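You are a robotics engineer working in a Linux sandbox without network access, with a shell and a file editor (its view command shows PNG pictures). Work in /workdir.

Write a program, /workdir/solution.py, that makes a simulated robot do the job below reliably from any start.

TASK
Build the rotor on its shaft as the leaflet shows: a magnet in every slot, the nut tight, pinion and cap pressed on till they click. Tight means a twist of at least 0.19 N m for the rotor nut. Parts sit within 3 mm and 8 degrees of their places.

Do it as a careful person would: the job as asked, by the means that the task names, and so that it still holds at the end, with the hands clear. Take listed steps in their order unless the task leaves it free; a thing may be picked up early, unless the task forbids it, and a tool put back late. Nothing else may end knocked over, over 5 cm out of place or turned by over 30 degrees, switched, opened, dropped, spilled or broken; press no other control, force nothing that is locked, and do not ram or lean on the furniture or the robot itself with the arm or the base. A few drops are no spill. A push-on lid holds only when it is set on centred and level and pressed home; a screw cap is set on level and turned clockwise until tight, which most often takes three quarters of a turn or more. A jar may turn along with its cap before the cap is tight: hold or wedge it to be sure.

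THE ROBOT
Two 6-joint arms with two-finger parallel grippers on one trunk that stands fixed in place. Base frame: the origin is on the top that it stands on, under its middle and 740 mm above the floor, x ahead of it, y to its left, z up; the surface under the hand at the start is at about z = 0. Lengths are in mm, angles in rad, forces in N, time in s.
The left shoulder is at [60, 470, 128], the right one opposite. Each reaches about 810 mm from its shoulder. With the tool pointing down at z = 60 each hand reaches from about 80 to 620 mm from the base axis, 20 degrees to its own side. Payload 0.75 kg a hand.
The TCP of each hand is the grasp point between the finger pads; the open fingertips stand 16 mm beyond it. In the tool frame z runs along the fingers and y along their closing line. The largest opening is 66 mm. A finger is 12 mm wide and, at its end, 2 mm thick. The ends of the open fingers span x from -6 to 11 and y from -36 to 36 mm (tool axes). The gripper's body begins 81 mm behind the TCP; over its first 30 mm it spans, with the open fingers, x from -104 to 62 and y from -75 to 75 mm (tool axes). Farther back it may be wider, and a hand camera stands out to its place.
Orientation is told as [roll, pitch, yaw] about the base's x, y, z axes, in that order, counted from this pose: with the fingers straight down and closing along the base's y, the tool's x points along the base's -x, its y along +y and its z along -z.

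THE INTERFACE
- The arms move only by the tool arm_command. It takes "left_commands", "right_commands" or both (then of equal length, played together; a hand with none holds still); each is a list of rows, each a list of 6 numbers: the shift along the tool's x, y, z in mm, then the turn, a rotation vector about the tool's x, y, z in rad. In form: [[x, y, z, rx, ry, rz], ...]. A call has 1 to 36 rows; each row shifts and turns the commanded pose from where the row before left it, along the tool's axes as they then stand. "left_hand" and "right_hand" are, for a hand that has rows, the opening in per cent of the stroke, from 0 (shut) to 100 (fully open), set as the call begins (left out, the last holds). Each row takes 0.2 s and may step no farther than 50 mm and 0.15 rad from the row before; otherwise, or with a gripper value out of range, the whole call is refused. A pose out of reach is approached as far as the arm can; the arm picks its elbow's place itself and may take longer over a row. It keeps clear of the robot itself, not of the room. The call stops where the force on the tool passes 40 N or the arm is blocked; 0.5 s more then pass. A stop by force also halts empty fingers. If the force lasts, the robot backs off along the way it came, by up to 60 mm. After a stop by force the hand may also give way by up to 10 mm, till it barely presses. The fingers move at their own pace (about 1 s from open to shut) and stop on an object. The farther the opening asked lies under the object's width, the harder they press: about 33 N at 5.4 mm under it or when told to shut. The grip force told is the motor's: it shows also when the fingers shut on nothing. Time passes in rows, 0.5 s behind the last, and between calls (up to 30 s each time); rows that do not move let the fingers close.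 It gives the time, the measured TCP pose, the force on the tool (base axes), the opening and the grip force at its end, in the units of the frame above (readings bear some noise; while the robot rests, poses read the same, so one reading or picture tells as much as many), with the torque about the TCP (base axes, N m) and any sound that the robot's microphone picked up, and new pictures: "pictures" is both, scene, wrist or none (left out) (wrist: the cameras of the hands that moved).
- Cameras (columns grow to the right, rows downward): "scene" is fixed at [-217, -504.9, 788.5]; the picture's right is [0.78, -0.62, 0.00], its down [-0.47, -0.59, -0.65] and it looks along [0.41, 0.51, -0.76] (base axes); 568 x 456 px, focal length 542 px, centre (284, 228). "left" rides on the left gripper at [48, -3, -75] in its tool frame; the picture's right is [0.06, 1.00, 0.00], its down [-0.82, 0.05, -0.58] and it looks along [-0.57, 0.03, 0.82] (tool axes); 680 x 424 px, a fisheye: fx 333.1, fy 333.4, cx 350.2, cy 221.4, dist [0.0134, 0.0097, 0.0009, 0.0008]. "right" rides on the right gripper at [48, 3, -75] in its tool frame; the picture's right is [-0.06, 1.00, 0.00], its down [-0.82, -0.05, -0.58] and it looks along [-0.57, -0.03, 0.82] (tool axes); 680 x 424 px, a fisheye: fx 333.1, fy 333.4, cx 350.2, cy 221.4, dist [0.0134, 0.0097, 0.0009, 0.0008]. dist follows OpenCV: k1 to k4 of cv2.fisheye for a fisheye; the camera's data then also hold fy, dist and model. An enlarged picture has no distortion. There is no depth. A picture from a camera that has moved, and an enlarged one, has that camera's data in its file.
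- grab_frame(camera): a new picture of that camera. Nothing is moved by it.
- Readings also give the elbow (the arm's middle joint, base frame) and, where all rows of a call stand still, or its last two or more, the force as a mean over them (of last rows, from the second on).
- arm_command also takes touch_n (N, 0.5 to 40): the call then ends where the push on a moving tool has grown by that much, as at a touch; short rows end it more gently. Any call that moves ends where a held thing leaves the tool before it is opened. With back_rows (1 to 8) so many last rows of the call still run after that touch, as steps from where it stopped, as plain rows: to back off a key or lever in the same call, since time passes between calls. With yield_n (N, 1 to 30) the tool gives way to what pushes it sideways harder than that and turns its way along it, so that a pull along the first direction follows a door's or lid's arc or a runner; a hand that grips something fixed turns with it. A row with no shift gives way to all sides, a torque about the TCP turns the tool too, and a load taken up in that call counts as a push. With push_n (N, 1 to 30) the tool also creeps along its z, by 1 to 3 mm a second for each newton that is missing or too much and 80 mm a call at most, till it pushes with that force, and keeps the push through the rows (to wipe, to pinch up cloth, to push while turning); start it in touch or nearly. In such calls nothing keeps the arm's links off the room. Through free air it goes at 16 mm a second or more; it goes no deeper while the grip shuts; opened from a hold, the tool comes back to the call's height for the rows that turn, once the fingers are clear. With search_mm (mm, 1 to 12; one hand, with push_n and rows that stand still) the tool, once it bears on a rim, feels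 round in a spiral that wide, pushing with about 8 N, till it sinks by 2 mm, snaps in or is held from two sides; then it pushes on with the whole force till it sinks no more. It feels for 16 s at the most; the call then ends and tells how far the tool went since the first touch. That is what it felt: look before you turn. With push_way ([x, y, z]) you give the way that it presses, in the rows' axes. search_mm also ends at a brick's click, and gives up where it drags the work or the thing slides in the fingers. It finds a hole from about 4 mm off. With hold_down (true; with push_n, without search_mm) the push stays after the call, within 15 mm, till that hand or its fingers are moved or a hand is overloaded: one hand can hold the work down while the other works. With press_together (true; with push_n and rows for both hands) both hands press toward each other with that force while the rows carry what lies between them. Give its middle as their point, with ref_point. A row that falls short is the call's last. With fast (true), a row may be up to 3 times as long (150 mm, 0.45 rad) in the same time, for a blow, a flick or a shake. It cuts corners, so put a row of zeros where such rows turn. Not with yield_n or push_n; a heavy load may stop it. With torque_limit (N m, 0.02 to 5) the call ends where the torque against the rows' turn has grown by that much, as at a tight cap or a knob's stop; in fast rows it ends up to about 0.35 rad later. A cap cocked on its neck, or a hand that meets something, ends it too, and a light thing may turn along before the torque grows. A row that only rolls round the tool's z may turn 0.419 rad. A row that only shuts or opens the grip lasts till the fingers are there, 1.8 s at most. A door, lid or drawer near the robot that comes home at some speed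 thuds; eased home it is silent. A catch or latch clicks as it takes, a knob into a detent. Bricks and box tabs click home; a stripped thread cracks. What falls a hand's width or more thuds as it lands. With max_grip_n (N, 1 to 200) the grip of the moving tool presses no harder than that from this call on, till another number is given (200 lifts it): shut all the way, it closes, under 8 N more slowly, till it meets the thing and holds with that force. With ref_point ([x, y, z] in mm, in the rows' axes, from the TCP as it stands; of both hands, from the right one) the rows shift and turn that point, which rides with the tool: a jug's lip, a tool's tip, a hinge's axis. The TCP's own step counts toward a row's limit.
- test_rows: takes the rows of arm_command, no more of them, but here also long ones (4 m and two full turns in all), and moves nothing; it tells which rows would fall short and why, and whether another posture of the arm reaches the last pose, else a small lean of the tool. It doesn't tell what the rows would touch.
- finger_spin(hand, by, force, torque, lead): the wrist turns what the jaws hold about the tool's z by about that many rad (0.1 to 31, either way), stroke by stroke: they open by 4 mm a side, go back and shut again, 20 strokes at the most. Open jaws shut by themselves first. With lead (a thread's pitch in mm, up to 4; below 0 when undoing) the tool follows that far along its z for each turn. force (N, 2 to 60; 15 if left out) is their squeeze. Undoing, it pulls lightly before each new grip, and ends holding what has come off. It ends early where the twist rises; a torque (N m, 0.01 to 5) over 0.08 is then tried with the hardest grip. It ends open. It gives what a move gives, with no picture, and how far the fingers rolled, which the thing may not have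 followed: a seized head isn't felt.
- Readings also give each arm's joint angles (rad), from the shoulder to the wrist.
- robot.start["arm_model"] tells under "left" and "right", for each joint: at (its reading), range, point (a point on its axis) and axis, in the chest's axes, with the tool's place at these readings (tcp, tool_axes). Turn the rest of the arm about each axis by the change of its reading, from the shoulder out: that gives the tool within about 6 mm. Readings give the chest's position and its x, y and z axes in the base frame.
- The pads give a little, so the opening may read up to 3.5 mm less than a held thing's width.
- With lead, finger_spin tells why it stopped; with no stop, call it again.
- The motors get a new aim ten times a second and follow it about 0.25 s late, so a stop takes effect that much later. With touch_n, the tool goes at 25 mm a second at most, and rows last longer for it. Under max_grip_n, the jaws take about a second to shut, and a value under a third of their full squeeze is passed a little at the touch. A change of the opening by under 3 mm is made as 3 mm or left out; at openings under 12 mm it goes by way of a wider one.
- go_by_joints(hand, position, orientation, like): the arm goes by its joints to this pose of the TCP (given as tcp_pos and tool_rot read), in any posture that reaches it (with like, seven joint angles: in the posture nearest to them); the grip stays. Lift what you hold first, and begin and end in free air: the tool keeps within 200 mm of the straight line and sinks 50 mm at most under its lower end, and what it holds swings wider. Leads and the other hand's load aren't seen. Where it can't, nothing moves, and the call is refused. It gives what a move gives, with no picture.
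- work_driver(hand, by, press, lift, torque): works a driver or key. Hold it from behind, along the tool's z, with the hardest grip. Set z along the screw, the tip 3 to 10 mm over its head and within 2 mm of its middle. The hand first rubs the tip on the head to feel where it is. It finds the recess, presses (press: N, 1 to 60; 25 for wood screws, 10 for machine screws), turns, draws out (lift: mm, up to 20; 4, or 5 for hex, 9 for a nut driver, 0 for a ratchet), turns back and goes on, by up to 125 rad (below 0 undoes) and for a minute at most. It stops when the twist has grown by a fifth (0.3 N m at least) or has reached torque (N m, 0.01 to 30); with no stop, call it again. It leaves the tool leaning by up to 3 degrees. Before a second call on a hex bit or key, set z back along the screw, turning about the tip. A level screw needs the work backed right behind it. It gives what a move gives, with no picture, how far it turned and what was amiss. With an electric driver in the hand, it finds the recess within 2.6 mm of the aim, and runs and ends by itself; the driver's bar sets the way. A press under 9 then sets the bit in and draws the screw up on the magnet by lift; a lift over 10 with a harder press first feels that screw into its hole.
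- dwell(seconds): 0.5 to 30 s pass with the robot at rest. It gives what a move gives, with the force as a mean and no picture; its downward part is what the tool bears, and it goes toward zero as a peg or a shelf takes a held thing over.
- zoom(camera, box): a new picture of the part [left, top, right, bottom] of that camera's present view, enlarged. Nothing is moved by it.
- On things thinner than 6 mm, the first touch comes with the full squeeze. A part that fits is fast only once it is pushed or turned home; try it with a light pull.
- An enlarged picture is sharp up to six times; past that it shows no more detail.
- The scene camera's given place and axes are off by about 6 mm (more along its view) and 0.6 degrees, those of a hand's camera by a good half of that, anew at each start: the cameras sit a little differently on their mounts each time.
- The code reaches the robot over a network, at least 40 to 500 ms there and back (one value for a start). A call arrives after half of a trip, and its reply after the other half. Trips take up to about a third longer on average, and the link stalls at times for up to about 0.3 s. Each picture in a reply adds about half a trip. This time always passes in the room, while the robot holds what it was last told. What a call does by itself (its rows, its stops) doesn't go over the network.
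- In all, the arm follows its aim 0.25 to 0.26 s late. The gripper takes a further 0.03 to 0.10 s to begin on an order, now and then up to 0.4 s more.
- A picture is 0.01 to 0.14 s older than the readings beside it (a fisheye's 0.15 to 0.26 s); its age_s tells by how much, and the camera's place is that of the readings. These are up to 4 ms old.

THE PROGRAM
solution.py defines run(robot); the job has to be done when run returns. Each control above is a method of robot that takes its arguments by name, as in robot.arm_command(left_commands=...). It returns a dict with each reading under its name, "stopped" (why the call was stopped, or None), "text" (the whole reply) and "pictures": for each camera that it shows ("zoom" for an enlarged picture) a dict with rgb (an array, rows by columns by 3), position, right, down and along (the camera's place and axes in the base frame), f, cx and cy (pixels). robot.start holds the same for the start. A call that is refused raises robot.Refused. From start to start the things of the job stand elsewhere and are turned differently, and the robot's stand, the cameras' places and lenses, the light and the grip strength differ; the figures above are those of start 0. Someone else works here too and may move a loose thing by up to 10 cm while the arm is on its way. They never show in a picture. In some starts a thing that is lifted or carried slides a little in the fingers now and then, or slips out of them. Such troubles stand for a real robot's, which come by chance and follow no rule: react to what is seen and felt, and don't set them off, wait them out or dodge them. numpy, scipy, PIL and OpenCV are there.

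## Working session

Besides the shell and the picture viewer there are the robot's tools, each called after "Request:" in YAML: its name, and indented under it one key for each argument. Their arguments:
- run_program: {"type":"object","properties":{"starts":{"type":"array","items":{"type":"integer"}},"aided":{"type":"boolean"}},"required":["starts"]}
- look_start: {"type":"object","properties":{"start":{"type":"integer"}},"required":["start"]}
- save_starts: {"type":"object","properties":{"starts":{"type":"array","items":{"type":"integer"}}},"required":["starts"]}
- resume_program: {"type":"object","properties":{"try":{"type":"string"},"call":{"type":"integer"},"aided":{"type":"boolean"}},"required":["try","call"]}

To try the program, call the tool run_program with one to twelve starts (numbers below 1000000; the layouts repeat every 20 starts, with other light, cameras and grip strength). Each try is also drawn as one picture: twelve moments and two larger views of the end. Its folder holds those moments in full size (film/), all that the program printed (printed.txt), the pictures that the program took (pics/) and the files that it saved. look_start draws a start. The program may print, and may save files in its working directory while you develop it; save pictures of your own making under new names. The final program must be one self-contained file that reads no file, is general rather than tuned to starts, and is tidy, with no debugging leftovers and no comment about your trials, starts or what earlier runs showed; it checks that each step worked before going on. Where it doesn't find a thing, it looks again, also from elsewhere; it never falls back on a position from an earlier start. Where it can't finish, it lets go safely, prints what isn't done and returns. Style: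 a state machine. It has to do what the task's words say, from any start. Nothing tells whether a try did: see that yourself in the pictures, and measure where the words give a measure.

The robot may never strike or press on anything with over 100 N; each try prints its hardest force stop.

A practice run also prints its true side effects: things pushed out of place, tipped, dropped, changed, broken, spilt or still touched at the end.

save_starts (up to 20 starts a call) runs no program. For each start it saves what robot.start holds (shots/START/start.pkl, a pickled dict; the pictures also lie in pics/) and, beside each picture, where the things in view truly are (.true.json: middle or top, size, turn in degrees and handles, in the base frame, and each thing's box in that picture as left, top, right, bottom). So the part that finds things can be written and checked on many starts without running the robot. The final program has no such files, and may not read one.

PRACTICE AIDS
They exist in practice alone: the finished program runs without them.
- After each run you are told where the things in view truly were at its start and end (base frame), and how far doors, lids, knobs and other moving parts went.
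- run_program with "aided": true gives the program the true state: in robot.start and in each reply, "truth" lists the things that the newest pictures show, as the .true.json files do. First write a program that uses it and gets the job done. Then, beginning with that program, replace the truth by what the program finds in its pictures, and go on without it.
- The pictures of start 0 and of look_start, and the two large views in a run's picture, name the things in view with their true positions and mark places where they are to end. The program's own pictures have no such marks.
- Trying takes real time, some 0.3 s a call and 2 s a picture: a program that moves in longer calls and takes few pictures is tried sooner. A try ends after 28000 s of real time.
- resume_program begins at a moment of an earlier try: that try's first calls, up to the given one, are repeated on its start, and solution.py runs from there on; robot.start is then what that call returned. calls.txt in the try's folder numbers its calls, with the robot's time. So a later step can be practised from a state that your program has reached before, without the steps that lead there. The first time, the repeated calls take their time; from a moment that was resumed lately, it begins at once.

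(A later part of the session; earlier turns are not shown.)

View /tmp/a.png

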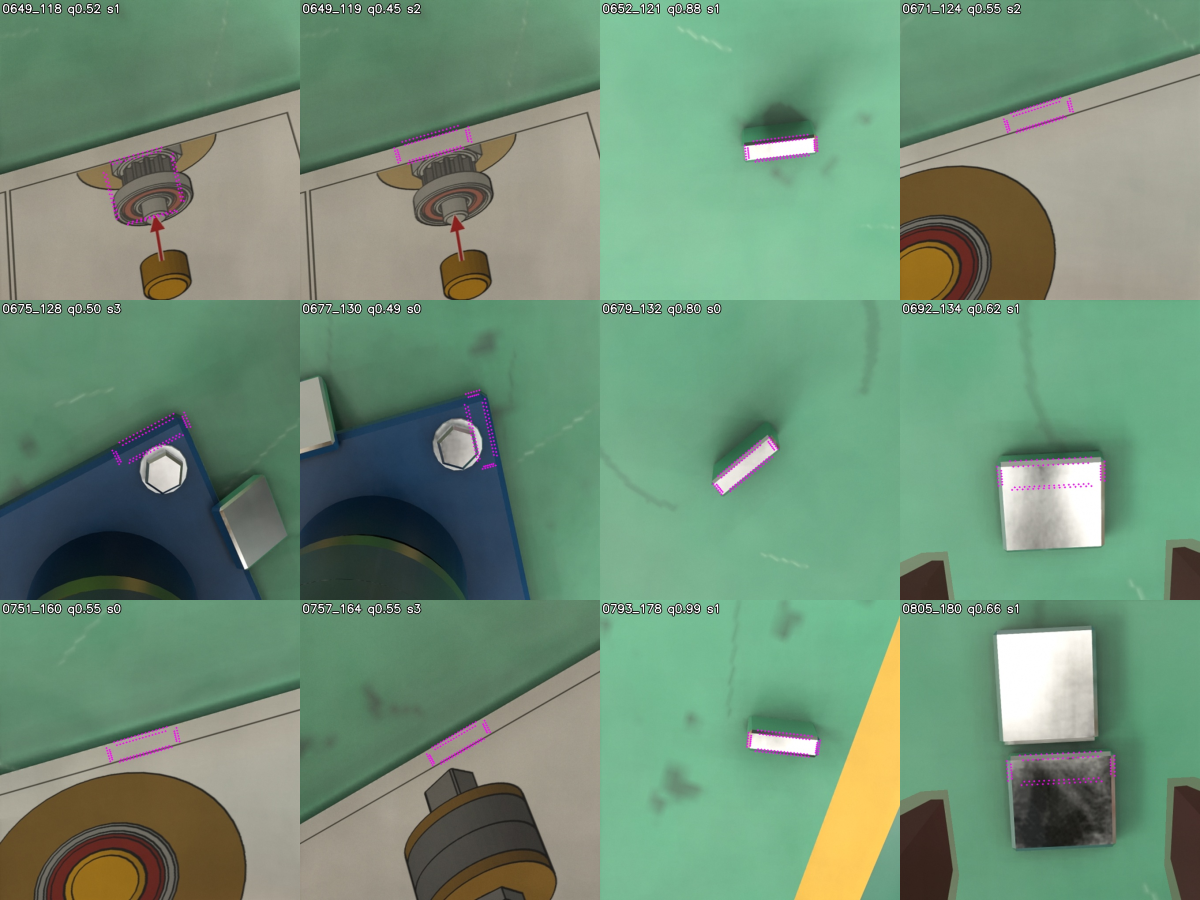

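```bash
cd /workdir && ls && wc -l src/*.py && cat src/a_geom.py src/b_arm.py src/c_shapes.py
```

```text
__pycache__
build.py
cfg.json
cl.sh
defaults.txt
dev.py
devrun.py
ed.py
fl.sh
kin0.py
lag.py
lib0.py
mont.py
off0.py
pics
plotq.py
prog.py
rec.py
runs
sf.sh
shots
show.py
sl.py
sm.py
solution.py
src
st.py
start0
t1.py
vis.py
x1.py
   79 src/a_geom.py
  204 src/b_arm.py
  128 src/c_shapes.py
  168 src/d_vision.py
   68 src/e_eye.py
   91 src/f_bench.py
  129 src/g_hand.py
  381 src/h_work.py
  409 src/i_job.py
 1657 total
import re
from collections import Counter, namedtuple
from contextlib import suppress
from itertools import product

import cv2
import numpy as np
from scipy.spatial.transform import Rotation


class Trouble(Exception):
    """A step did not work out."""


# ---------------------------------------------------------------- frames

def rot(vector):
    return cv2.Rodrigues(np.asarray(vector, float))[0]


def rotvec(matrix):
    return Rotation.from_matrix(matrix).as_rotvec()


def frame(position=(0, 0, 0), rotation=None):
    pose = np.eye(4)
    pose[:3, 3] = position
    if rotation is not None:
        pose[:3, :3] = rotation
    return pose


def upright(x, y, z, yaw=0.0):
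    return frame((x, y, z), rot([0, 0, yaw]))


def pitched(pose, angle):
    return pose @ frame(rotation=rot([0, angle, 0]))


def raised(pose, height):
    return frame((0, 0, height)) @ pose


def slid(pose, x, y, yaw):
    """A pose shifted along the base's axes and turned about its own z."""
    return frame((x, y, 0)) @ pose @ upright(0, 0, 0, yaw)


def inv(pose):
    return frame(-pose[:3, :3].T @ pose[:3, 3], pose[:3, :3].T)


def apply(pose, points):
    return np.asarray(points, float) @ pose[:3, :3].T + pose[:3, 3]


def nudge(twist):
    """The pose that shifts by twist[:3] and turns by twist[3:]."""
    return frame(twist[:3], rot(twist[3:]))


def between(a, b):
    """Pose b in the axes of pose a, as shift and rotation vector."""
    step = inv(a) @ b
    return np.r_[step[:3, 3], rotvec(step[:3, :3])]


def wrap(angle, period=2 * np.pi):
    return (angle + period / 2) % period - period / 2


def yaw_of(pose):
    """The heading of the y axis, counted from the base's y."""
    return np.arctan2(-pose[0, 1], pose[1, 1])


def norm(vector):
    return float(np.linalg.norm(vector))


# ---------------------------------------------------------------- arms

JOINTS = [0, 1, 3, 4, 5, 6]
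WAIST, SHOULDER, ELBOW, FOREARM, WRIST, ROLL = range(6)
DOWN = np.diag([-1.0, 1.0, -1.0])
# A hand's pose is that of its fingertips' middle, with z up the fingers and the camera toward -x.
TIPS = frame((0, 0, 16), DOWN)
SOFTNESS = np.array([23, 3.8, 4.4, 97, 27, 0]) * 1e-6  # rad for each N mm


class Chain:
    """An arm's kinematics by its joint readings."""

    def __init__(self, start, side):
        model = start["arm_model"][side]
        chest = frame(start["chest position"], np.transpose(start["chest axes"]))
        self.rest = np.array(model["at"])[JOINTS]
        self.limits = np.array(model["range"])[JOINTS]
        self.points = apply(chest, model["point"])[JOINTS]
        axes = np.array(model["axis"])[JOINTS] @ chest[:3, :3].T
        self.axes = axes / np.linalg.norm(axes, axis=1, keepdims=True)
        self.hand = chest @ frame(model["tcp"], rot(rotvec(np.transpose(model["tool_axes"])))) @ TIPS

    def motion(self, joints):
        """The hand's pose and its Jacobian in base axes."""
        turn, shift, axes, points = np.eye(3), np.zeros(3), [], []
        for axis, point, angle in zip(self.axes, self.points, joints - self.rest):
            axes.append(turn @ axis)
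            points.append(turn @ point + shift)
            turn = turn @ rot(axis * angle)
            shift = points[-1] - turn @ point
        pose = frame(shift, turn) @ self.hand
        return pose, np.hstack([np.cross(axes, pose[:3, 3] - points), axes]).T

    def pose(self, joints):
        return self.motion(joints)[0]

    def solve(self, goal, joints):
        """The joint angles for a pose, found from a posture near it."""
        joints = np.array(joints, float)
        for _ in range(40):
            pose, jacobian = self.motion(joints)
            error = np.r_[goal[:3, 3] - pose[:3, 3], rotvec(goal[:3, :3] @ pose[:3, :3].T)]
            step = np.linalg.lstsq(jacobian, error, rcond=1e-9)[0]
            size = np.abs(step).max()
            joints += step * 0.4 / max(size, 0.4)
            if size < 1e-4:
                return joints
        raise Trouble("a pose is out of reach")

    def posture(self, goal):
        """The elbow-up joint angles for a hand that points roughly down."""
        reach = goal[:2, 3] - self.points[0, :2]
        now = self.hand[:2, 3] - self.points[0, :2]
        swing = wrap(np.arctan2(reach[1], reach[0]) - np.arctan2(now[1], now[0]))
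        roll = wrap(yaw_of(goal) - yaw_of(self.hand) - swing)
        seed = self.rest + [swing * self.axes[0, 2], 0, 0, 0, 0, roll * self.axes[5, 2]]
        joints = self.solve(goal, seed)
        joints[ROLL] = wrap(joints[ROLL])
        return joints

    def room(self, joints):
        """How far the joints are from their nearest end, and the elbow from being too straight."""
        return min((joints - self.limits[:, 0]).min(), (self.limits[:, 1] - joints).min(), (joints[ELBOW] - 0.2) / 2)

    def line(self, start, goal, step):
        """Joint angles that lead the hand straight from one posture to another, easing in and out."""
        a, b = self.pose(start)[:3, 3], self.pose(goal)[:3, 3]
        count = int(max(norm(b - a) / step, np.abs((goal - start) * [1, 1, 1, 1, 1, 0.7]).max() / 0.1) * 1.3) + 1
        path = []
        for t in np.arange(1, count + 1) / count:
            t -= 0.4 * np.sin(2 * np.pi * t) / (2 * np.pi)
            joints = start + t * (goal - start)
            path.append(self.solve(frame(a + t * (b - a), self.pose(joints)[:3, :3]), joints))
        return path


class Drive:
    """Moves an arm to joint readings, making up for the sag and the friction of its joints."""

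    def __init__(self, robot, side):
        self.robot, self.side = robot, side
        self.chain = Chain(robot.start, side)
        self.offsets, self.more_sag, self.more_play = np.zeros((3, 6))
        self.weight, self.clicks = 0.0, 0
        self.order = None
        self.read(robot.start)

    def read(self, reply):
        side = self.side
        turn = Rotation.from_euler("xyz", reply[side + "_tool_rot"]).as_matrix() @ DOWN
        seed = np.array(reply[side + "_joint angles"])[JOINTS]
        self.joints = self.chain.solve(frame(reply[side + "_tcp_pos"], turn) @ TIPS, seed)
        self.width = reply[side + "_width"]
        self.torque = reply[side + "_ft_torque"][2]
        self.text = reply["text"]
        self.clicks += len(re.findall(r"heard:.*(?:snap|click)", self.text))
        return reply

    def aim(self, joints, way=0, push=0.0):
        """The command that brings the joints to these readings, moving that way (0: hold) and pushing down."""
        pose, jacobian = self.chain.motion(joints + self.offsets)
        lever = norm(pose[:2, 3] - self.chain.points[0, :2])
        sag = np.array([0, 0.05 * lever - 2, 7, 0, 0, 0]) / 1000 + (push - self.weight) * jacobian[2] * SOFTNESS
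        play = np.array([2.6, 0.022 * lever + 7, 7, 2.8, 4.5, 2.8]) / 1000
        return joints - sag - self.more_sag + way * (play + self.more_play)

    def anchor(self):
        """Command the posture that the arm has: that takes any load off it and makes the command known."""
        pose = self.chain.pose(self.aim(self.joints)) @ inv(TIPS)
        position = np.round(pose[:3, 3], 1)
        angles = np.round(Rotation.from_matrix(pose[:3, :3] @ DOWN).as_euler("xyz"), 3)
        self.order = frame(position, Rotation.from_euler("xyz", angles).as_matrix() @ DOWN)
        with suppress(self.robot.Refused):
            self.read(self.robot.go_by_joints(hand=self.side, position=position.tolist(), orientation=angles.tolist(),
                                              like=np.insert(self.joints, 2, 0).tolist()))

    def command(self, rows, opening=None, **options):
        """Run rows. Tells whether they all ran."""
        if opening is not None:
            options[self.side + "_hand"] = float(np.clip(opening / 0.66, 0, 100))
        reply = self.read(self.robot.arm_command(**{self.side + "_commands": rows}, **options))
        done = not reply["stopped"] and "as far as the arm can" not in reply["text"]
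        if not done or "push_n" in options:
            self.order = None
        return done

    def send(self, orders, **options):
        """Command a list of joint angles, one for each row."""
        if self.order is None:
            self.anchor()
        rows = []
        for joints in orders:
            pose = self.chain.pose(joints) @ inv(TIPS)
            step = between(self.order, pose)
            for left in range(int(max(norm(step[:3]) / 48, norm(step[3:]) / 0.145)) + 1, 0, -1):
                row = between(self.order, pose) / left
                rows.append([*np.round(row[:3], 1).tolist(), *np.round(row[3:], 4).tolist()])
                self.order = self.order @ nudge(rows[-1])
        return all(self.command(part.tolist(), **options) for part in np.array_split(rows, -(-len(rows) // 36)))

    def follow(self, path, free=True, **options):
        """Run through joint readings and rest at the last, with no load on the joints' friction."""
        orders, way = [], np.zeros(6)
        for before, joints in zip([self.joints, *path], path):
            was = way
            way = np.where(np.abs(joints - before) > 1e-4, np.sign(joints - before), way)
            if way[SHOULDER] != was[SHOULDER] or not orders:
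                orders.append(self.aim(before, way))
            orders.append(self.aim(joints, way))
        done = self.send(orders + orders[-1:] + [self.aim(path[-1])] * 2, **options)
        if done and free:
            miss = np.clip(self.joints - path[-1], -0.01, 0.01) * [0, 1, 1, 0, 0.5, 0]
            self.more_sag += 0.2 * miss * (way != 0)
            self.more_play = np.clip(self.more_play - 0.12 * way * miss, -0.004, 0.008)
        return done

    def settle(self, goal, tolerance, height=1.5):
        """Correct the joints, group by group, till the hand is within tolerance sideways and height up or down."""
        jacobian = self.chain.motion(goal)[1]
        sideways = jacobian - np.outer(jacobian[:, SHOULDER], jacobian[2] / jacobian[2, SHOULDER])
        sideways *= np.array([1, 1, 0, 20, 20, 20])[:, None]
        urge = np.zeros(6)
        for attempt in range(7):
            before, wanted, ease = self.joints, self.joints.copy(), 1 + attempt / 6
            for group in ([WAIST, FOREARM], [ELBOW, WRIST], [ROLL]):
                if norm(sideways[:, group] @ (goal - before)[group]) > tolerance * ease:
                    wanted[group] = goal[group]
            rise = jacobian[2] @ (goal - wanted)
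            if abs(rise) > height * ease:
                wanted = self.dipped(wanted, -rise)
            error = wanted - before
            urge *= urge * error > 0
            if not error.any() or not self.follow([wanted + urge]):
                return
            urge += (np.abs(self.joints - before) < 0.4 * np.abs(error)) * np.clip(error, -0.0015, 0.0015)

    def wound(self):
        """How far the wrist is rolled clockwise from its middle."""
        return -self.joints[ROLL] * np.sign(self.chain.axes[ROLL, 2])

    def twist(self, angle, pace=0.41, **options):
        """Roll the wrist clockwise, by at most pace in a row. Tells whether it went all the way."""
        if self.order is None:
            self.anchor()
        count = int(np.ceil(abs(angle) / pace))
        rows = [[0, 0, 0, 0, 0, round(angle / count, 4)]] * count if count else []
        for row in rows:
            self.order = self.order @ nudge(row)
        return all(self.command(rows[i:i + 36], **options) for i in range(0, count, 36))

    def press(self, path, force):
        """Go down through joint readings with a push straight down, which rises at the start and falls at the end."""
        way = np.sign(self.dipped(path[0], 1) - path[0])
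        shares = [(path[0], 0), (path[0], 0.35), (path[0], 0.7), *((joints, 1) for joints in path + path[-1:] * 3)]
        orders = [self.aim(joints, way, share * force) for joints, share in shares]
        self.send(orders + [(orders[-1] + self.aim(path[-1])) / 2] + [self.aim(path[-1])] * 2)
        self.anchor()

    def dipped(self, joints, depth):
        """The posture in which the shoulder alone has taken the hand this much lower."""
        return joints - np.eye(6)[SHOULDER] * depth / self.chain.motion(joints)[1][2, SHOULDER]


# ---------------------------------------------------------------- the parts' edges
# An edge point is a row: its place, its direction, the side that is known to be the brighter one, and
# the side from which alone it shows (+1 left, -1 right, 0 either). Outlines have their inside on the left.

def arc(radius, z, bright=0, centre=(0, 0), count=None):
    count = count or int(np.clip(radius * 4, 20, 72))
    angle = 2 * np.pi * (np.arange(count) + 0.5) / count
    c, s, one = np.cos(angle), np.sin(angle), np.ones(count)
    return np.c_[centre[0] + radius * c, centre[1] + radius * s, z * one, -s, c, 0 * one, bright * one, 0 * one]


def stroke(a, b, bright=0, count=8):
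    a, b = np.array(a, float), np.array(b, float)
    t = 0.1 + 0.8 * (np.arange(count) + 0.5) / count
    return np.c_[a + t[:, None] * (b - a), np.tile(np.r_[(b - a) / norm(b - a), bright, 0], (count, 1))]


def outline(corners, z, bright=0, counts=(8,), closed=True):
    ends = list(zip(corners, [*corners[1:], corners[0]]))[:None if closed else -1]
    return np.vstack([stroke((*a, z), (*b, z), bright, counts[i % len(counts)]) for i, (a, b) in enumerate(ends)])


def oblong(half_x, half_y, z, bright=0, counts=(8,)):
    corners = [(half_x, -half_y), (half_x, half_y), (-half_x, half_y), (-half_x, -half_y)]
    return outline(corners, z, bright, counts)


def moved(pose, edges):
    return np.c_[apply(pose, edges[:, :3]), edges[:, 3:6] @ pose[:3, :3].T, edges[:, 6:]]


def seen_from(side, edges):
    return np.c_[edges[:, :7], np.full(len(edges), side)]


def around(edges, count, first=0.0):
    return np.vstack([moved(upright(0, 0, 0, first + 2 * np.pi * i / count), edges) for i in range(count)])


def keyed_bore(z, bright=-1):
    bore = arc(8.3, z, bright)
    keyway = outline([(7.93, -2.45), (11.05, -2.45), (11.05, 2.45), (7.93, 2.45)], z, bright, (6,), closed=False)
    return np.vstack([bore[bore[:, 0] < 7.7], keyway])


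class Shape:
    """A part as the camera sees it. Its origin is the middle of its underside.

    face: the edges of one level face, by which it is found; others: further edges;
    posts: upright cylinders (radius, foot, top) that hide edges; period: the turn that maps it on itself;
    grain: how close its edges lie to each other.
    """

    def __init__(self, radius, height, period, face, others=(), posts=(), grain=1.2):
        self.radius, self.height, self.period, self.posts, self.grain = radius, height, period, posts, grain
        self.face = np.vstack(face)
        self.edges = np.vstack([self.face, *others])
        self.level = float(np.median(self.face[:, 2]))

    def shown(self, edges, eye):
        """Those of the edges that show from a place."""
        points = edges[:, :3]
        ray = eye - points
        hidden = (edges[:, 3] * ray[:, 1] - edges[:, 4] * ray[:, 0]) * edges[:, 7] < 0
        for radius, foot, top in self.posts:
            enter = np.maximum((foot - points[:, 2]) / ray[:, 2], 0)
            leave = (top - 0.05 - points[:, 2]) / ray[:, 2]
            nearest = -(points[:, :2] * ray[:, :2]).sum(1) / (ray[:, :2] ** 2).sum(1)
            t = np.clip(nearest, enter, np.maximum(enter, leave))
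            hidden |= (leave > enter) & (np.hypot(*(points[:, :2] + t[:, None] * ray[:, :2]).T) < radius)
        return edges[~hidden]

    def within(self, posts, edges=()):
        """The same shape among more things that hide it, and with their edges."""
        return Shape(self.radius, self.height, self.period, [self.face], [self.edges[len(self.face):], *edges],
                     [*self.posts, *posts], self.grain)


COLLAR, STACK_TOP, SHAFT_TOP = 46.0, 102.0, 114.6
SLOT_RADIUS, SLOT_ANGLES = 21.0, np.radians(30 + 60 * np.arange(6))
GEAR_HEIGHT, JOURNAL_TOP = 14.0, 32.0

HEXAGON = [(13.86 * np.cos(a), 13.86 * np.sin(a)) for a in np.radians(60 * np.arange(6))]
PLATE = [seen_from(1, oblong(42, 42, 6.4, counts=(20,))), seen_from(-1, oblong(42, 42, 1.4, counts=(20,))),
         around(arc(6.35, 8.9, 1, (32, 32)), 4)]
SHAFT_END = [arc(7, SHAFT_TOP, count=40), arc(4.2, SHAFT_TOP, -1, count=32)]
KEY = np.vstack([stroke((10, y, 50), (10, y, 98), count=10) for y in (-1, 1)])
SLOTS = around(moved(frame((SLOT_RADIUS, 0, 0)), oblong(2.95, 9.45, 20, -1, (8, 3))), 6, SLOT_ANGLES[0])
TEETH = around(outline([(8.2, -1.35), (10.5, -0.7), (10.5, 0.7), (8.2, 1.35)], GEAR_HEIGHT, 0, (2,), False), 12)

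FIXTURE = Shape(59, SHAFT_TOP, np.pi / 2, PLATE, [arc(26, 39.9), arc(15.5, COLLAR, 1), *SHAFT_END],
                [(25.9, 0, 39.9), (15.4, 40, COLLAR), (9, COLLAR, 102), (8.1, 102, SHAFT_TOP - 1)])
STACK = Shape(28, STACK_TOP, 0, [arc(28, STACK_TOP)])
RING = Shape(28, 8, 2 * np.pi, [arc(28, 8), keyed_bore(8, 0)])
CORE = Shape(28, 20, 2 * np.pi, [arc(28, 20), keyed_bore(20), SLOTS])
NUT = Shape(14, 10.2, np.pi / 3, [outline(HEXAGON, 9.2), arc(8.23, 9.2, -1)], [arc(9.25, 10.2), arc(11, 10.2)])
BEARING = Shape(15, 9, 0, [arc(14.92, 8.3), arc(12.22, 8.3), arc(7.8, 8.3), arc(5.11, 8.3)],
                [*(arc(radius, 9) for radius in (14.24, 12.89, 7.13, 5.79)), seen_from(-1, arc(14.92, 0.65))], grain=0.3)
CAP = Shape(8.5, 15, 0, [arc(8.5, 13.5), arc(7, 15)])
MAGNET_FACE = oblong(1.8, 8.3, 20, 0, (16, 10))
MAGNET_FACE[MAGNET_FACE[:, 3] != 0, 6] = 1  # between fingers or in a slot, the chamfers at the ends are dark
MAGNET = Shape(10, 20, np.pi, [MAGNET_FACE, seen_from(-1, oblong(2.5, 9, 19.3, 0, (16, 6)))],
               [seen_from(-1, oblong(2.5, 9, 0.7, 0, (24, 6)))], grain=0.3)
SUNK_MAGNET = Shape(10, 20, np.pi, [MAGNET_FACE], grain=0.3)
LOOSE_MAGNET = Shape(10, 20, np.pi, [oblong(1.8, 8.3, 20, 0, (16, 6)), oblong(2.5, 9, 19.3, 0, (16, 6))], grain=0.3)
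FLAT_MAGNET = Shape(13, 5, np.pi, [oblong(9.3, 8.3, 5, 0, (12,)), oblong(10, 9, 4.3, 0, (12,))], grain=0.3)
PINION = Shape(10.5, JOURNAL_TOP, np.pi / 6, [TEETH], [arc(3.8, JOURNAL_TOP, count=32), arc(4.8, JOURNAL_TOP - 1)],
               [(5, GEAR_HEIGHT, JOURNAL_TOP - 1)])


def fingers(opening):
    """The outline of the fingertips, in the hand's axes."""
    y = opening / 2
    corners = [(-11.2, y + 7.85, 14), (-8.4, y + 1.55, 0), (-8.4, y, 0), (1.7, y, 0), (6.0, y + 1.1, 14)]
    one = np.vstack([stroke(a, b, -1, count) for a, b, count in zip(corners, corners[1:], (10, 4, 12, 10))])
    shape = Shape(10, 0, 0, [one, one * [1, -1, 1, 1, -1, 1, -1, 1]])
    shape.level = 0.0
    return shape


def finger_bodies(opening):
    """For each finger the corners of a convex body that holds it, with a margin."""
    y = opening / 2
    one = np.array([(x, y + dy, z) for xs, ys, z in (((-9.4, 2.7), (-0.7, 2.5), -0.7), ((-24, 26), (4, 34), 66))
                    for x in xs for dy in ys])
    return one, one * [1, -1, 1]
```

```bash
cd /workdir && cat src/d_vision.py src/e_eye.py src/f_bench.py
```

```text
# ---------------------------------------------------------------- measuring in pictures

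class Picture:
    """A picture and its lens. Points and poses are given in the camera's axes."""

    def __init__(self, data):
        self.rgb = data["rgb"]
        axes = np.column_stack([data["right"], data["down"], data["along"]])
        self.pose = frame(data["position"], rot(rotvec(axes)))
        self.focal = np.array([data["f"], data.get("fy") or data["f"]])
        self.centre = np.array([data["cx"], data["cy"]]) - 0.5
        self.dist = data["dist"] if data.get("model") == "fisheye" else None
        self.smooth = cv2.GaussianBlur(self.rgb.astype(np.float32), (0, 0), 0.9)
        self.clear = np.ones(self.rgb.shape[:2], np.uint8)

    def project(self, points):
        points = np.asarray(points, float)
        if self.dist is None:
            return self.centre + self.focal * points[..., :2] / np.maximum(points[..., 2:], 1)
        off = np.linalg.norm(points[..., :2], axis=-1, keepdims=True) + 1e-9
        angle = np.arctan2(off, points[..., 2:])
        bent = angle * np.polyval([*self.dist[::-1], 1], angle ** 2)
        return self.centre + self.focal * bent * points[..., :2] / off

    def cover(self, points):
        """Mark what the convex body with these corners hides."""
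        hull = cv2.convexHull(np.clip(self.project(points), -3e4, 3e4).astype(np.int32))
        cv2.fillConvexPoly(self.clear, hull, 0)

    def sample(self, image, pixels, border=cv2.BORDER_REPLICATE):
        pixels = pixels.astype(np.float32)
        return cv2.remap(image, pixels[..., 0], pixels[..., 1], cv2.INTER_LINEAR, borderMode=border)

    def sees(self, pixels):
        return self.sample(self.clear, pixels, cv2.BORDER_CONSTANT) > 0

    def flatten(self, plane, xs, ys):
        """The picture laid on a plane (rows along its y), and where it is in view."""
        x, y = np.meshgrid(xs, ys)
        pixels = self.project(apply(plane, np.dstack([x, y, 0 * x])))
        shrink = (xs[1] - xs[0]) * self.focal[0] / norm(apply(plane, [xs.mean(), ys.mean(), 0]))
        image = self.smooth if self.dist is None else self.rgb.astype(np.float32)
        if shrink > 2:
            image = cv2.GaussianBlur(image, (0, 0), 0.4 * shrink)
        return self.sample(image, pixels), self.sees(pixels)


BINS = 24


def edge_maps(image, seen):
    """For each direction across an edge, how well each pixel shows an edge that brightens that way."""
    image = np.sqrt(image + 10) * 16
    gx, gy = (cv2.Sobel(image, cv2.CV_32F, dx, 1 - dx, scale=0.25) for dx in (1, 0))
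    strongest = (gx ** 2 + gy ** 2).argmax(2)[..., None]
    gx, gy = (np.take_along_axis(g, strongest, 2)[..., 0] for g in (gx, gy))
    size = np.hypot(gx, gy) + 1e-6
    weight = size ** 2 / (size ** 2 + 100) * cv2.erode(seen.astype(np.uint8), np.ones((3, 3)))
    maps = []
    for angle in 2 * np.pi * np.arange(BINS) / BINS:
        along = np.maximum((gx * np.cos(angle) + gy * np.sin(angle)) / size, 0).astype(np.float32)
        maps.append(cv2.GaussianBlur(weight * along ** 8, (0, 0), 0.9))
    return maps + [maps[i] + maps[(i + BINS // 2) % BINS] for i in range(BINS)]


def match(picture, shape, guess, reach, turn, scales=(1.0,)):
    """The poses near a guess at which the shape's face lies best on the picture's edges, and their turns.

    There is one for each scale, the best first.
    """
    step = float(np.clip(shape.radius / 60, 0.15, 0.8))
    slack = int(reach / step) + 1
    half = slack + int(np.abs(shape.face[:, :2]).max() * 1.42 * max(scales) / step) + 2
    grid = step * np.arange(-half, half + 1)
    plane = guess @ frame((0, 0, shape.level))
    maps = edge_maps(*picture.flatten(plane, grid, grid))
    eye = inv(guess)[:3, 3]
    turn = min(turn, shape.period / 2)
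    best = {scale: (-1.0,) for scale in scales}
    for yaw in np.linspace(-turn, turn, 2 * int(turn * shape.radius / (2.5 * step) + 0.5) + 1):
        edges = shape.shown(moved(upright(0, 0, 0, yaw), shape.face), eye)
        sink = (eye[2] - shape.level) / (eye[2] - edges[:, 2:3])
        places = eye[:2] + (edges[:, :2] - eye[:2]) * sink
        across = np.arctan2(edges[:, 4], edges[:, 3]) + np.where(edges[:, 6] < 0, -np.pi / 2, np.pi / 2)
        layers = np.round(across / (2 * np.pi) * BINS).astype(int) % BINS + BINS * (edges[:, 6] == 0)
        for scale in scales:
            corners = np.round(places * scale / step).astype(int) + half - slack
            score = np.zeros((2 * slack + 1,) * 2, np.float32)
            for layer, (x, y) in zip(layers.tolist(), np.clip(corners, 0, 2 * (half - slack)).tolist()):
                score += maps[layer][y:y + 2 * slack + 1, x:x + 2 * slack + 1]
            _, peak, _, place = cv2.minMaxLoc(score)
            best[scale] = max(best[scale], (peak / len(edges), yaw, scale, place))
    results = []
    for _, yaw, scale, place in sorted(best.values(), reverse=True):
        found = plane @ upright(*(step * (np.array(place) - slack)), 0, yaw)
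        found[:3, 3] /= scale
        results.append((found @ frame((0, 0, -shape.level)), yaw))
    return results


def edge_offsets(picture, pixels, normals, bright, reach):
    """How far along its normal each pixel is from the likeliest edge within its reach, and which have one."""
    steps = np.arange(-np.ceil(reach.max()) - 2, np.ceil(reach.max()) + 2.1, 0.5)
    line = pixels[:, None] + steps[None, :, None] * normals[:, None]
    aside = normals[:, None, ::-1] * [1, -1]
    profile = np.sqrt(sum(picture.sample(picture.smooth, line + k * aside) for k in (-1.5, 0, 1.5)) / 3 + 10)
    slope = 16 * (profile[:, 3:] ** 2 - profile[:, :-3] ** 2) / (2 * profile.mean(1, keepdims=True))
    size, places = np.linalg.norm(slope, axis=2), (steps[3:] + steps[:-3]) / 2
    low, mid, high = size[:, :-2], size[:, 1:-1], size[:, 2:]
    away = places[1:-1] / reach[:, None]
    peaks = (mid >= low) & (mid > high) & (mid > 4) & (np.abs(away) < 1)
    peaks &= slope[:, 1:-1].sum(2) * bright[:, None] >= 0
    score = peaks * np.sqrt(mid) * np.exp(-away ** 2)
    pick = np.arange(len(pixels)), score.argmax(1)
    fine = 0.25 * (low - high)[pick] / np.minimum((low - 2 * mid + high)[pick], -1e-6)
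    return places[1:-1][pick[1]] + fine, peaks[pick]


class Fit:
    """A shape fitted to a pinhole picture's edges, from a start pose and a prior with a covariance.

    pose: the result; twist and spread: its offset from the prior and its covariance; surprise: that offset's
    square in standard deviations;
    seen: the share of the edges in view; quality: the share of those that lie on an edge of the picture.
    """

    def __init__(self, picture, shape, prior, covariance, start):
        self.twist, self.spread = between(prior, start), covariance
        self.seen = self.quality = self.surprise = 0.0
        stiffness = np.linalg.inv(covariance)
        for turn, slack in enumerate(np.minimum((1.2, 0.8, 0.6, 0.45, 0.3, 0.25, 0.25), shape.grain)):
            self.pose = prior @ nudge(self.twist)
            edges = shape.shown(shape.face if turn < 2 else shape.edges, inv(self.pose)[:3, 3])
            offsets, found, rows, scale = self.compare(picture, edges, slack, turn >= 2)
            if found.sum() < 8:
                return
            noise = 0.1 + 0.3 * slack
            misses, step = offsets[found] / scale, np.zeros(6)
            rows = rows[found] / scale
            for width in (1.0, 0.5, 0.3):
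                weights = 1 / (1 + ((misses - rows @ step) / (width * slack)) ** 2) / noise ** 2
                self.spread = np.linalg.inv((rows.T * weights) @ rows + stiffness)
                step = self.spread @ (rows.T @ (weights * misses) - stiffness @ self.twist)
            self.twist = between(prior, self.pose @ nudge(step))
        self.pose = prior @ nudge(self.twist)
        self.seen = len(found) / len(edges)
        self.surprise = self.twist @ stiffness @ self.twist
        self.quality = np.sum(np.abs(misses - rows @ step) < max(0.14, 0.6 / scale)) / len(found)

    def compare(self, picture, edges, slack, widen):
        """For the edge points in view: offsets in pixels, which were found, their Jacobian, pixels per mm."""
        points = apply(self.pose, edges[:, :3])
        pixels = picture.project(points)
        along = picture.project(apply(self.pose, edges[:, :3] + 0.1 * edges[:, 3:6])) - pixels
        normals = along[:, ::-1] * [1, -1] / (np.linalg.norm(along, axis=1, keepdims=True) + 1e-9)
        pull = np.c_[normals, -(normals * points[:, :2]).sum(1) / points[:, 2]] * picture.focal[0] / points[:, 2:]
        pull = pull @ self.pose[:3, :3]
        rows = np.c_[pull, np.cross(edges[:, :3], pull)]
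        scale = picture.focal[0] / np.median(points[:, 2])
        doubt = 3 * np.sqrt(((rows @ self.spread) * rows).sum(1)) * widen
        reach = np.maximum(slack * scale, 1.5) + np.minimum(doubt, 2 * scale)
        ends = pixels[:, None] + (reach + 2)[:, None, None] * normals[:, None] * np.array([[-1], [1]])
        use = picture.sees(ends).all(1)
        if not use.any():
            return np.zeros(0), np.zeros(0, bool), rows[use], scale
        return *edge_offsets(picture, pixels[use], normals[use], edges[use, 6], reach[use]), rows[use], scale


# ---------------------------------------------------------------- an arm that corrects itself by its camera

BENCH, FIXED, HELD = "bench", "fixture", "hand"
JOINT_DRIFT = 0.004


class Eye(Drive):
    """Keeps a Kalman filter on the joints' offsets (6), the camera's mount (6) and the fixture's place (3)."""

    def __init__(self, robot, side):
        super().__init__(robot, side)
        self.lens = inv(self.chain.pose(self.joints)) @ Picture(robot.start["pictures"][side]).pose
        self.looked_from = self.joints
        self.forget()

    def forget(self):
        self.offsets, self.mount, self.fixture = np.zeros(6), self.lens.copy(), np.eye(4)
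        self.doubt = np.diag(np.square([0.01] + [0.03] * 5 + [3] * 3 + [0.006] * 3 + [30, 30, 0.2]))

    def hand(self, joints=None):
        """Where the hand truly is, as far as that is known."""
        return self.chain.pose((self.joints if joints is None else joints) + self.offsets)

    def camera(self, picture=None):
        return self.hand(picture and picture.joints) @ self.mount

    def develop(self, data):
        picture = Picture(data)
        picture.joints = self.chain.solve(picture.pose @ inv(self.lens), self.joints)
        travel = norm(picture.joints - self.looked_from)
        self.doubt[:6, :6] += np.eye(6) * (JOINT_DRIFT ** 2 * travel + 0.0003 ** 2)
        self.looked_from = picture.joints
        return picture

    def sight(self, picture, base, place, change=np.zeros(15)):
        """The pose in the camera's axes of a thing with this place on the bench, the fixture or the hand."""
        hand = self.chain.pose(picture.joints + self.offsets + change[:6])
        bases = {BENCH: np.eye(4), FIXED: slid(self.fixture, *change[12:]), HELD: hand}
        return inv(hand @ self.mount @ nudge(change[6:12])) @ bases[base] @ place

    def measure(self, picture, shape, base, place, own, reach=0, turn=0, scales=(1.0,), least=0.6):
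        """Fit a shape near a place and learn from it. Gives its place, or None.

        own: by how much the place is in doubt, as shifts and turns in the base's axes;
        reach, turn and scales: how widely to search for it first.
        """
        starts = [(self.sight(picture, base, place), 0)]
        if reach:
            starts = match(picture, shape, starts[0][0], reach, turn, scales)
            if turn > 0.3:
                place = place @ upright(0, 0, 0, starts[0][1])
        prior = self.sight(picture, base, place)
        slopes = np.transpose([between(prior, self.sight(picture, base, place, 1e-4 * e)) for e in np.eye(15)]) / 1e-4
        own = np.kron(np.eye(2), place[:3, :3].T) * own
        covariance = slopes @ self.doubt @ slopes.T + own @ own.T
        fits = [Fit(picture, shape, prior, covariance, start) for start, _ in starts]
        fit = max(fits, key=lambda fit: fit.quality - 0.005 * fit.surprise)
        if fit.quality < least or fit.seen < 0.15 or fit.surprise > 60:
            return None
        gain = self.doubt @ slopes.T @ np.linalg.inv(covariance)
        change = gain @ fit.twist
        self.doubt -= gain @ (covariance - fit.spread) @ gain.T
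        self.offsets += change[:6]
        self.mount = self.mount @ nudge(change[6:12])
        self.fixture = slid(self.fixture, *change[12:])
        return inv(self.sight(picture, base, np.eye(4))) @ fit.pose


# ---------------------------------------------------------------- finding things on the bench

XS, YS = np.arange(-60.0, 460), np.arange(-430.0, 430)
MAP_LEVEL = 12.0
BENCH_COLOUR = np.array([100.0, 165.0, 125.0])

# What each kind shows from above: a colour, and the radii between which it lies.
LOOKS = {
    "fixture": [("blue", 30, 40)],
    "ring": [("brassy", 12, 24), ("dim", 0, 5), ("cool", 30, 35), ("green", 31, 38)],
    "core": [("grey", 11, 25), ("dim", 0, 25), ("green", 35, 41)],
    "nut": [("grey", 9, 12), ("dull", 0, 5), ("green", 18, 24)],
    "bearing": [("reddish", 8.5, 11.5), ("green", 20, 26)],
    "cap": [("warm", 0, 6), ("green", 15, 20)],
    "magnet": [("white", 0, 2), ("shaded", 14, 18)],
    "block": [("warm", 17, 23), ("dim", 0, 8), ("cool", 36, 41), ("green", 38, 44)],
}


def colours(image):
    """Where an image has each colour. Brass may mirror the lamp, and then it is nearly white."""
    r, g, b = image.transpose(2, 0, 1) + 1
    green = (g > 1.3 * r) & (g > 1.1 * b)
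    red = r > 1.6 * g
    warm = (r > 0.85 * g) & (b < 0.8 * r) & ~red
    blue = (b > 1.1 * g) & (b > 1.5 * r)
    white = ~green & (np.minimum(r, b) > 140)
    return {"green": green, "red": red, "reddish": (r > 1.2 * g) & (b > 0.65 * g), "warm": warm, "cool": ~warm,
            "brassy": warm | ~(green | red) & (r > 150), "blue": blue, "grey": ~(green | red | warm | blue),
            "dim": r < 170, "dull": r < 110, "pale": ~green & (b > 90) & (g > 110), "white": white, "shaded": ~white}


class BenchMap:
    """The bench from above, pieced together from a hand's pictures; a millimetre to a pixel."""

    def __init__(self, arm, pictures):
        x, y = np.meshgrid(XS, YS)
        image, best = np.zeros((*x.shape, 3), np.float32), np.zeros(x.shape)
        for picture in pictures:
            camera = arm.camera(picture)
            flat, seen = picture.flatten(inv(camera) @ frame((0, 0, MAP_LEVEL)), XS, YS)
            steep = seen * np.cos(np.arctan2(np.hypot(x - camera[0, 3], y - camera[1, 3]), camera[2, 3]))
            bench = (steep > 0.75) & (flat[..., 1] > 1.15 * flat[..., 0]) & (flat[..., 1] > flat[..., 2])
            if bench.any():
                take = steep > np.maximum(best, 0.55)
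                image[take], best[take] = flat[take] * BENCH_COLOUR / np.median(flat[bench], axis=0), steep[take]
        self.image, self.seen, self.colours = image, best > 0, colours(image)

    def share(self, colour, inner, outer):
        """For each place, the share of a ring about it that has this colour; what is not seen counts a little."""
        radius = np.hypot(*np.mgrid[-int(outer):int(outer) + 1, -int(outer):int(outer) + 1])
        ring = ((radius >= inner) & (radius <= outer)).astype(np.float32)
        values = np.where(self.seen, self.colours[colour], 0.25).astype(np.float32)
        return cv2.filter2D(values, -1, ring / ring.sum())

    def find(self, kind, skip, least=0.3, most=4):
        """The places that look like this kind of thing, with their scores, but for circles to skip."""
        score = np.prod([self.share(*zone) for zone in LOOKS[kind]], axis=0)
        score = cv2.GaussianBlur(score, (0, 0), 1.5) * self.seen
        x, y = np.meshgrid(XS, YS)
        for spot, radius in skip:
            score[np.hypot(x - spot[0], y - spot[1]) < radius] = 0
        found = []
        while len(found) < most and score.max() > least:
            at = np.unravel_index(score.argmax(), score.shape)
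            found.append((np.array([x[at], y[at]]), score[at]))
            score[np.hypot(x - x[at], y - y[at]) < 40] = 0
        return found

    def places(self, colour, pitch):
        """The places on a grid that have a colour."""
        j, i = np.nonzero(self.share(colour, 0, 2)[::pitch, ::pitch] > 0.9)
        return np.c_[XS[i * pitch], YS[j * pitch]]

    def largest(self, colour, gaps):
        """The places of the largest patch of a colour, with gaps up to this size closed."""
        mask = cv2.morphologyEx((self.colours[colour] & self.seen).astype(np.uint8), cv2.MORPH_OPEN, np.ones((5, 5)))
        mask = cv2.morphologyEx(mask, cv2.MORPH_CLOSE, np.ones((gaps, gaps)))
        count, labels, stats, _ = cv2.connectedComponentsWithStats(mask)
        j, i = np.nonzero(labels == 1 + stats[1:, cv2.CC_STAT_AREA].argmax()) if count > 1 else ([], [])
        return np.c_[XS[i], YS[j]]

    def tray(self):
        """The pose of the red tray, x along its rows, or None."""
        places = self.largest("red", 15)
        if len(places) < 8000:
            return None
        (x, y), size, angle = cv2.minAreaRect(places.astype(np.float32))
        return upright(x, y, 0, np.radians(angle + 90 * (size[1] > size[0])))
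```

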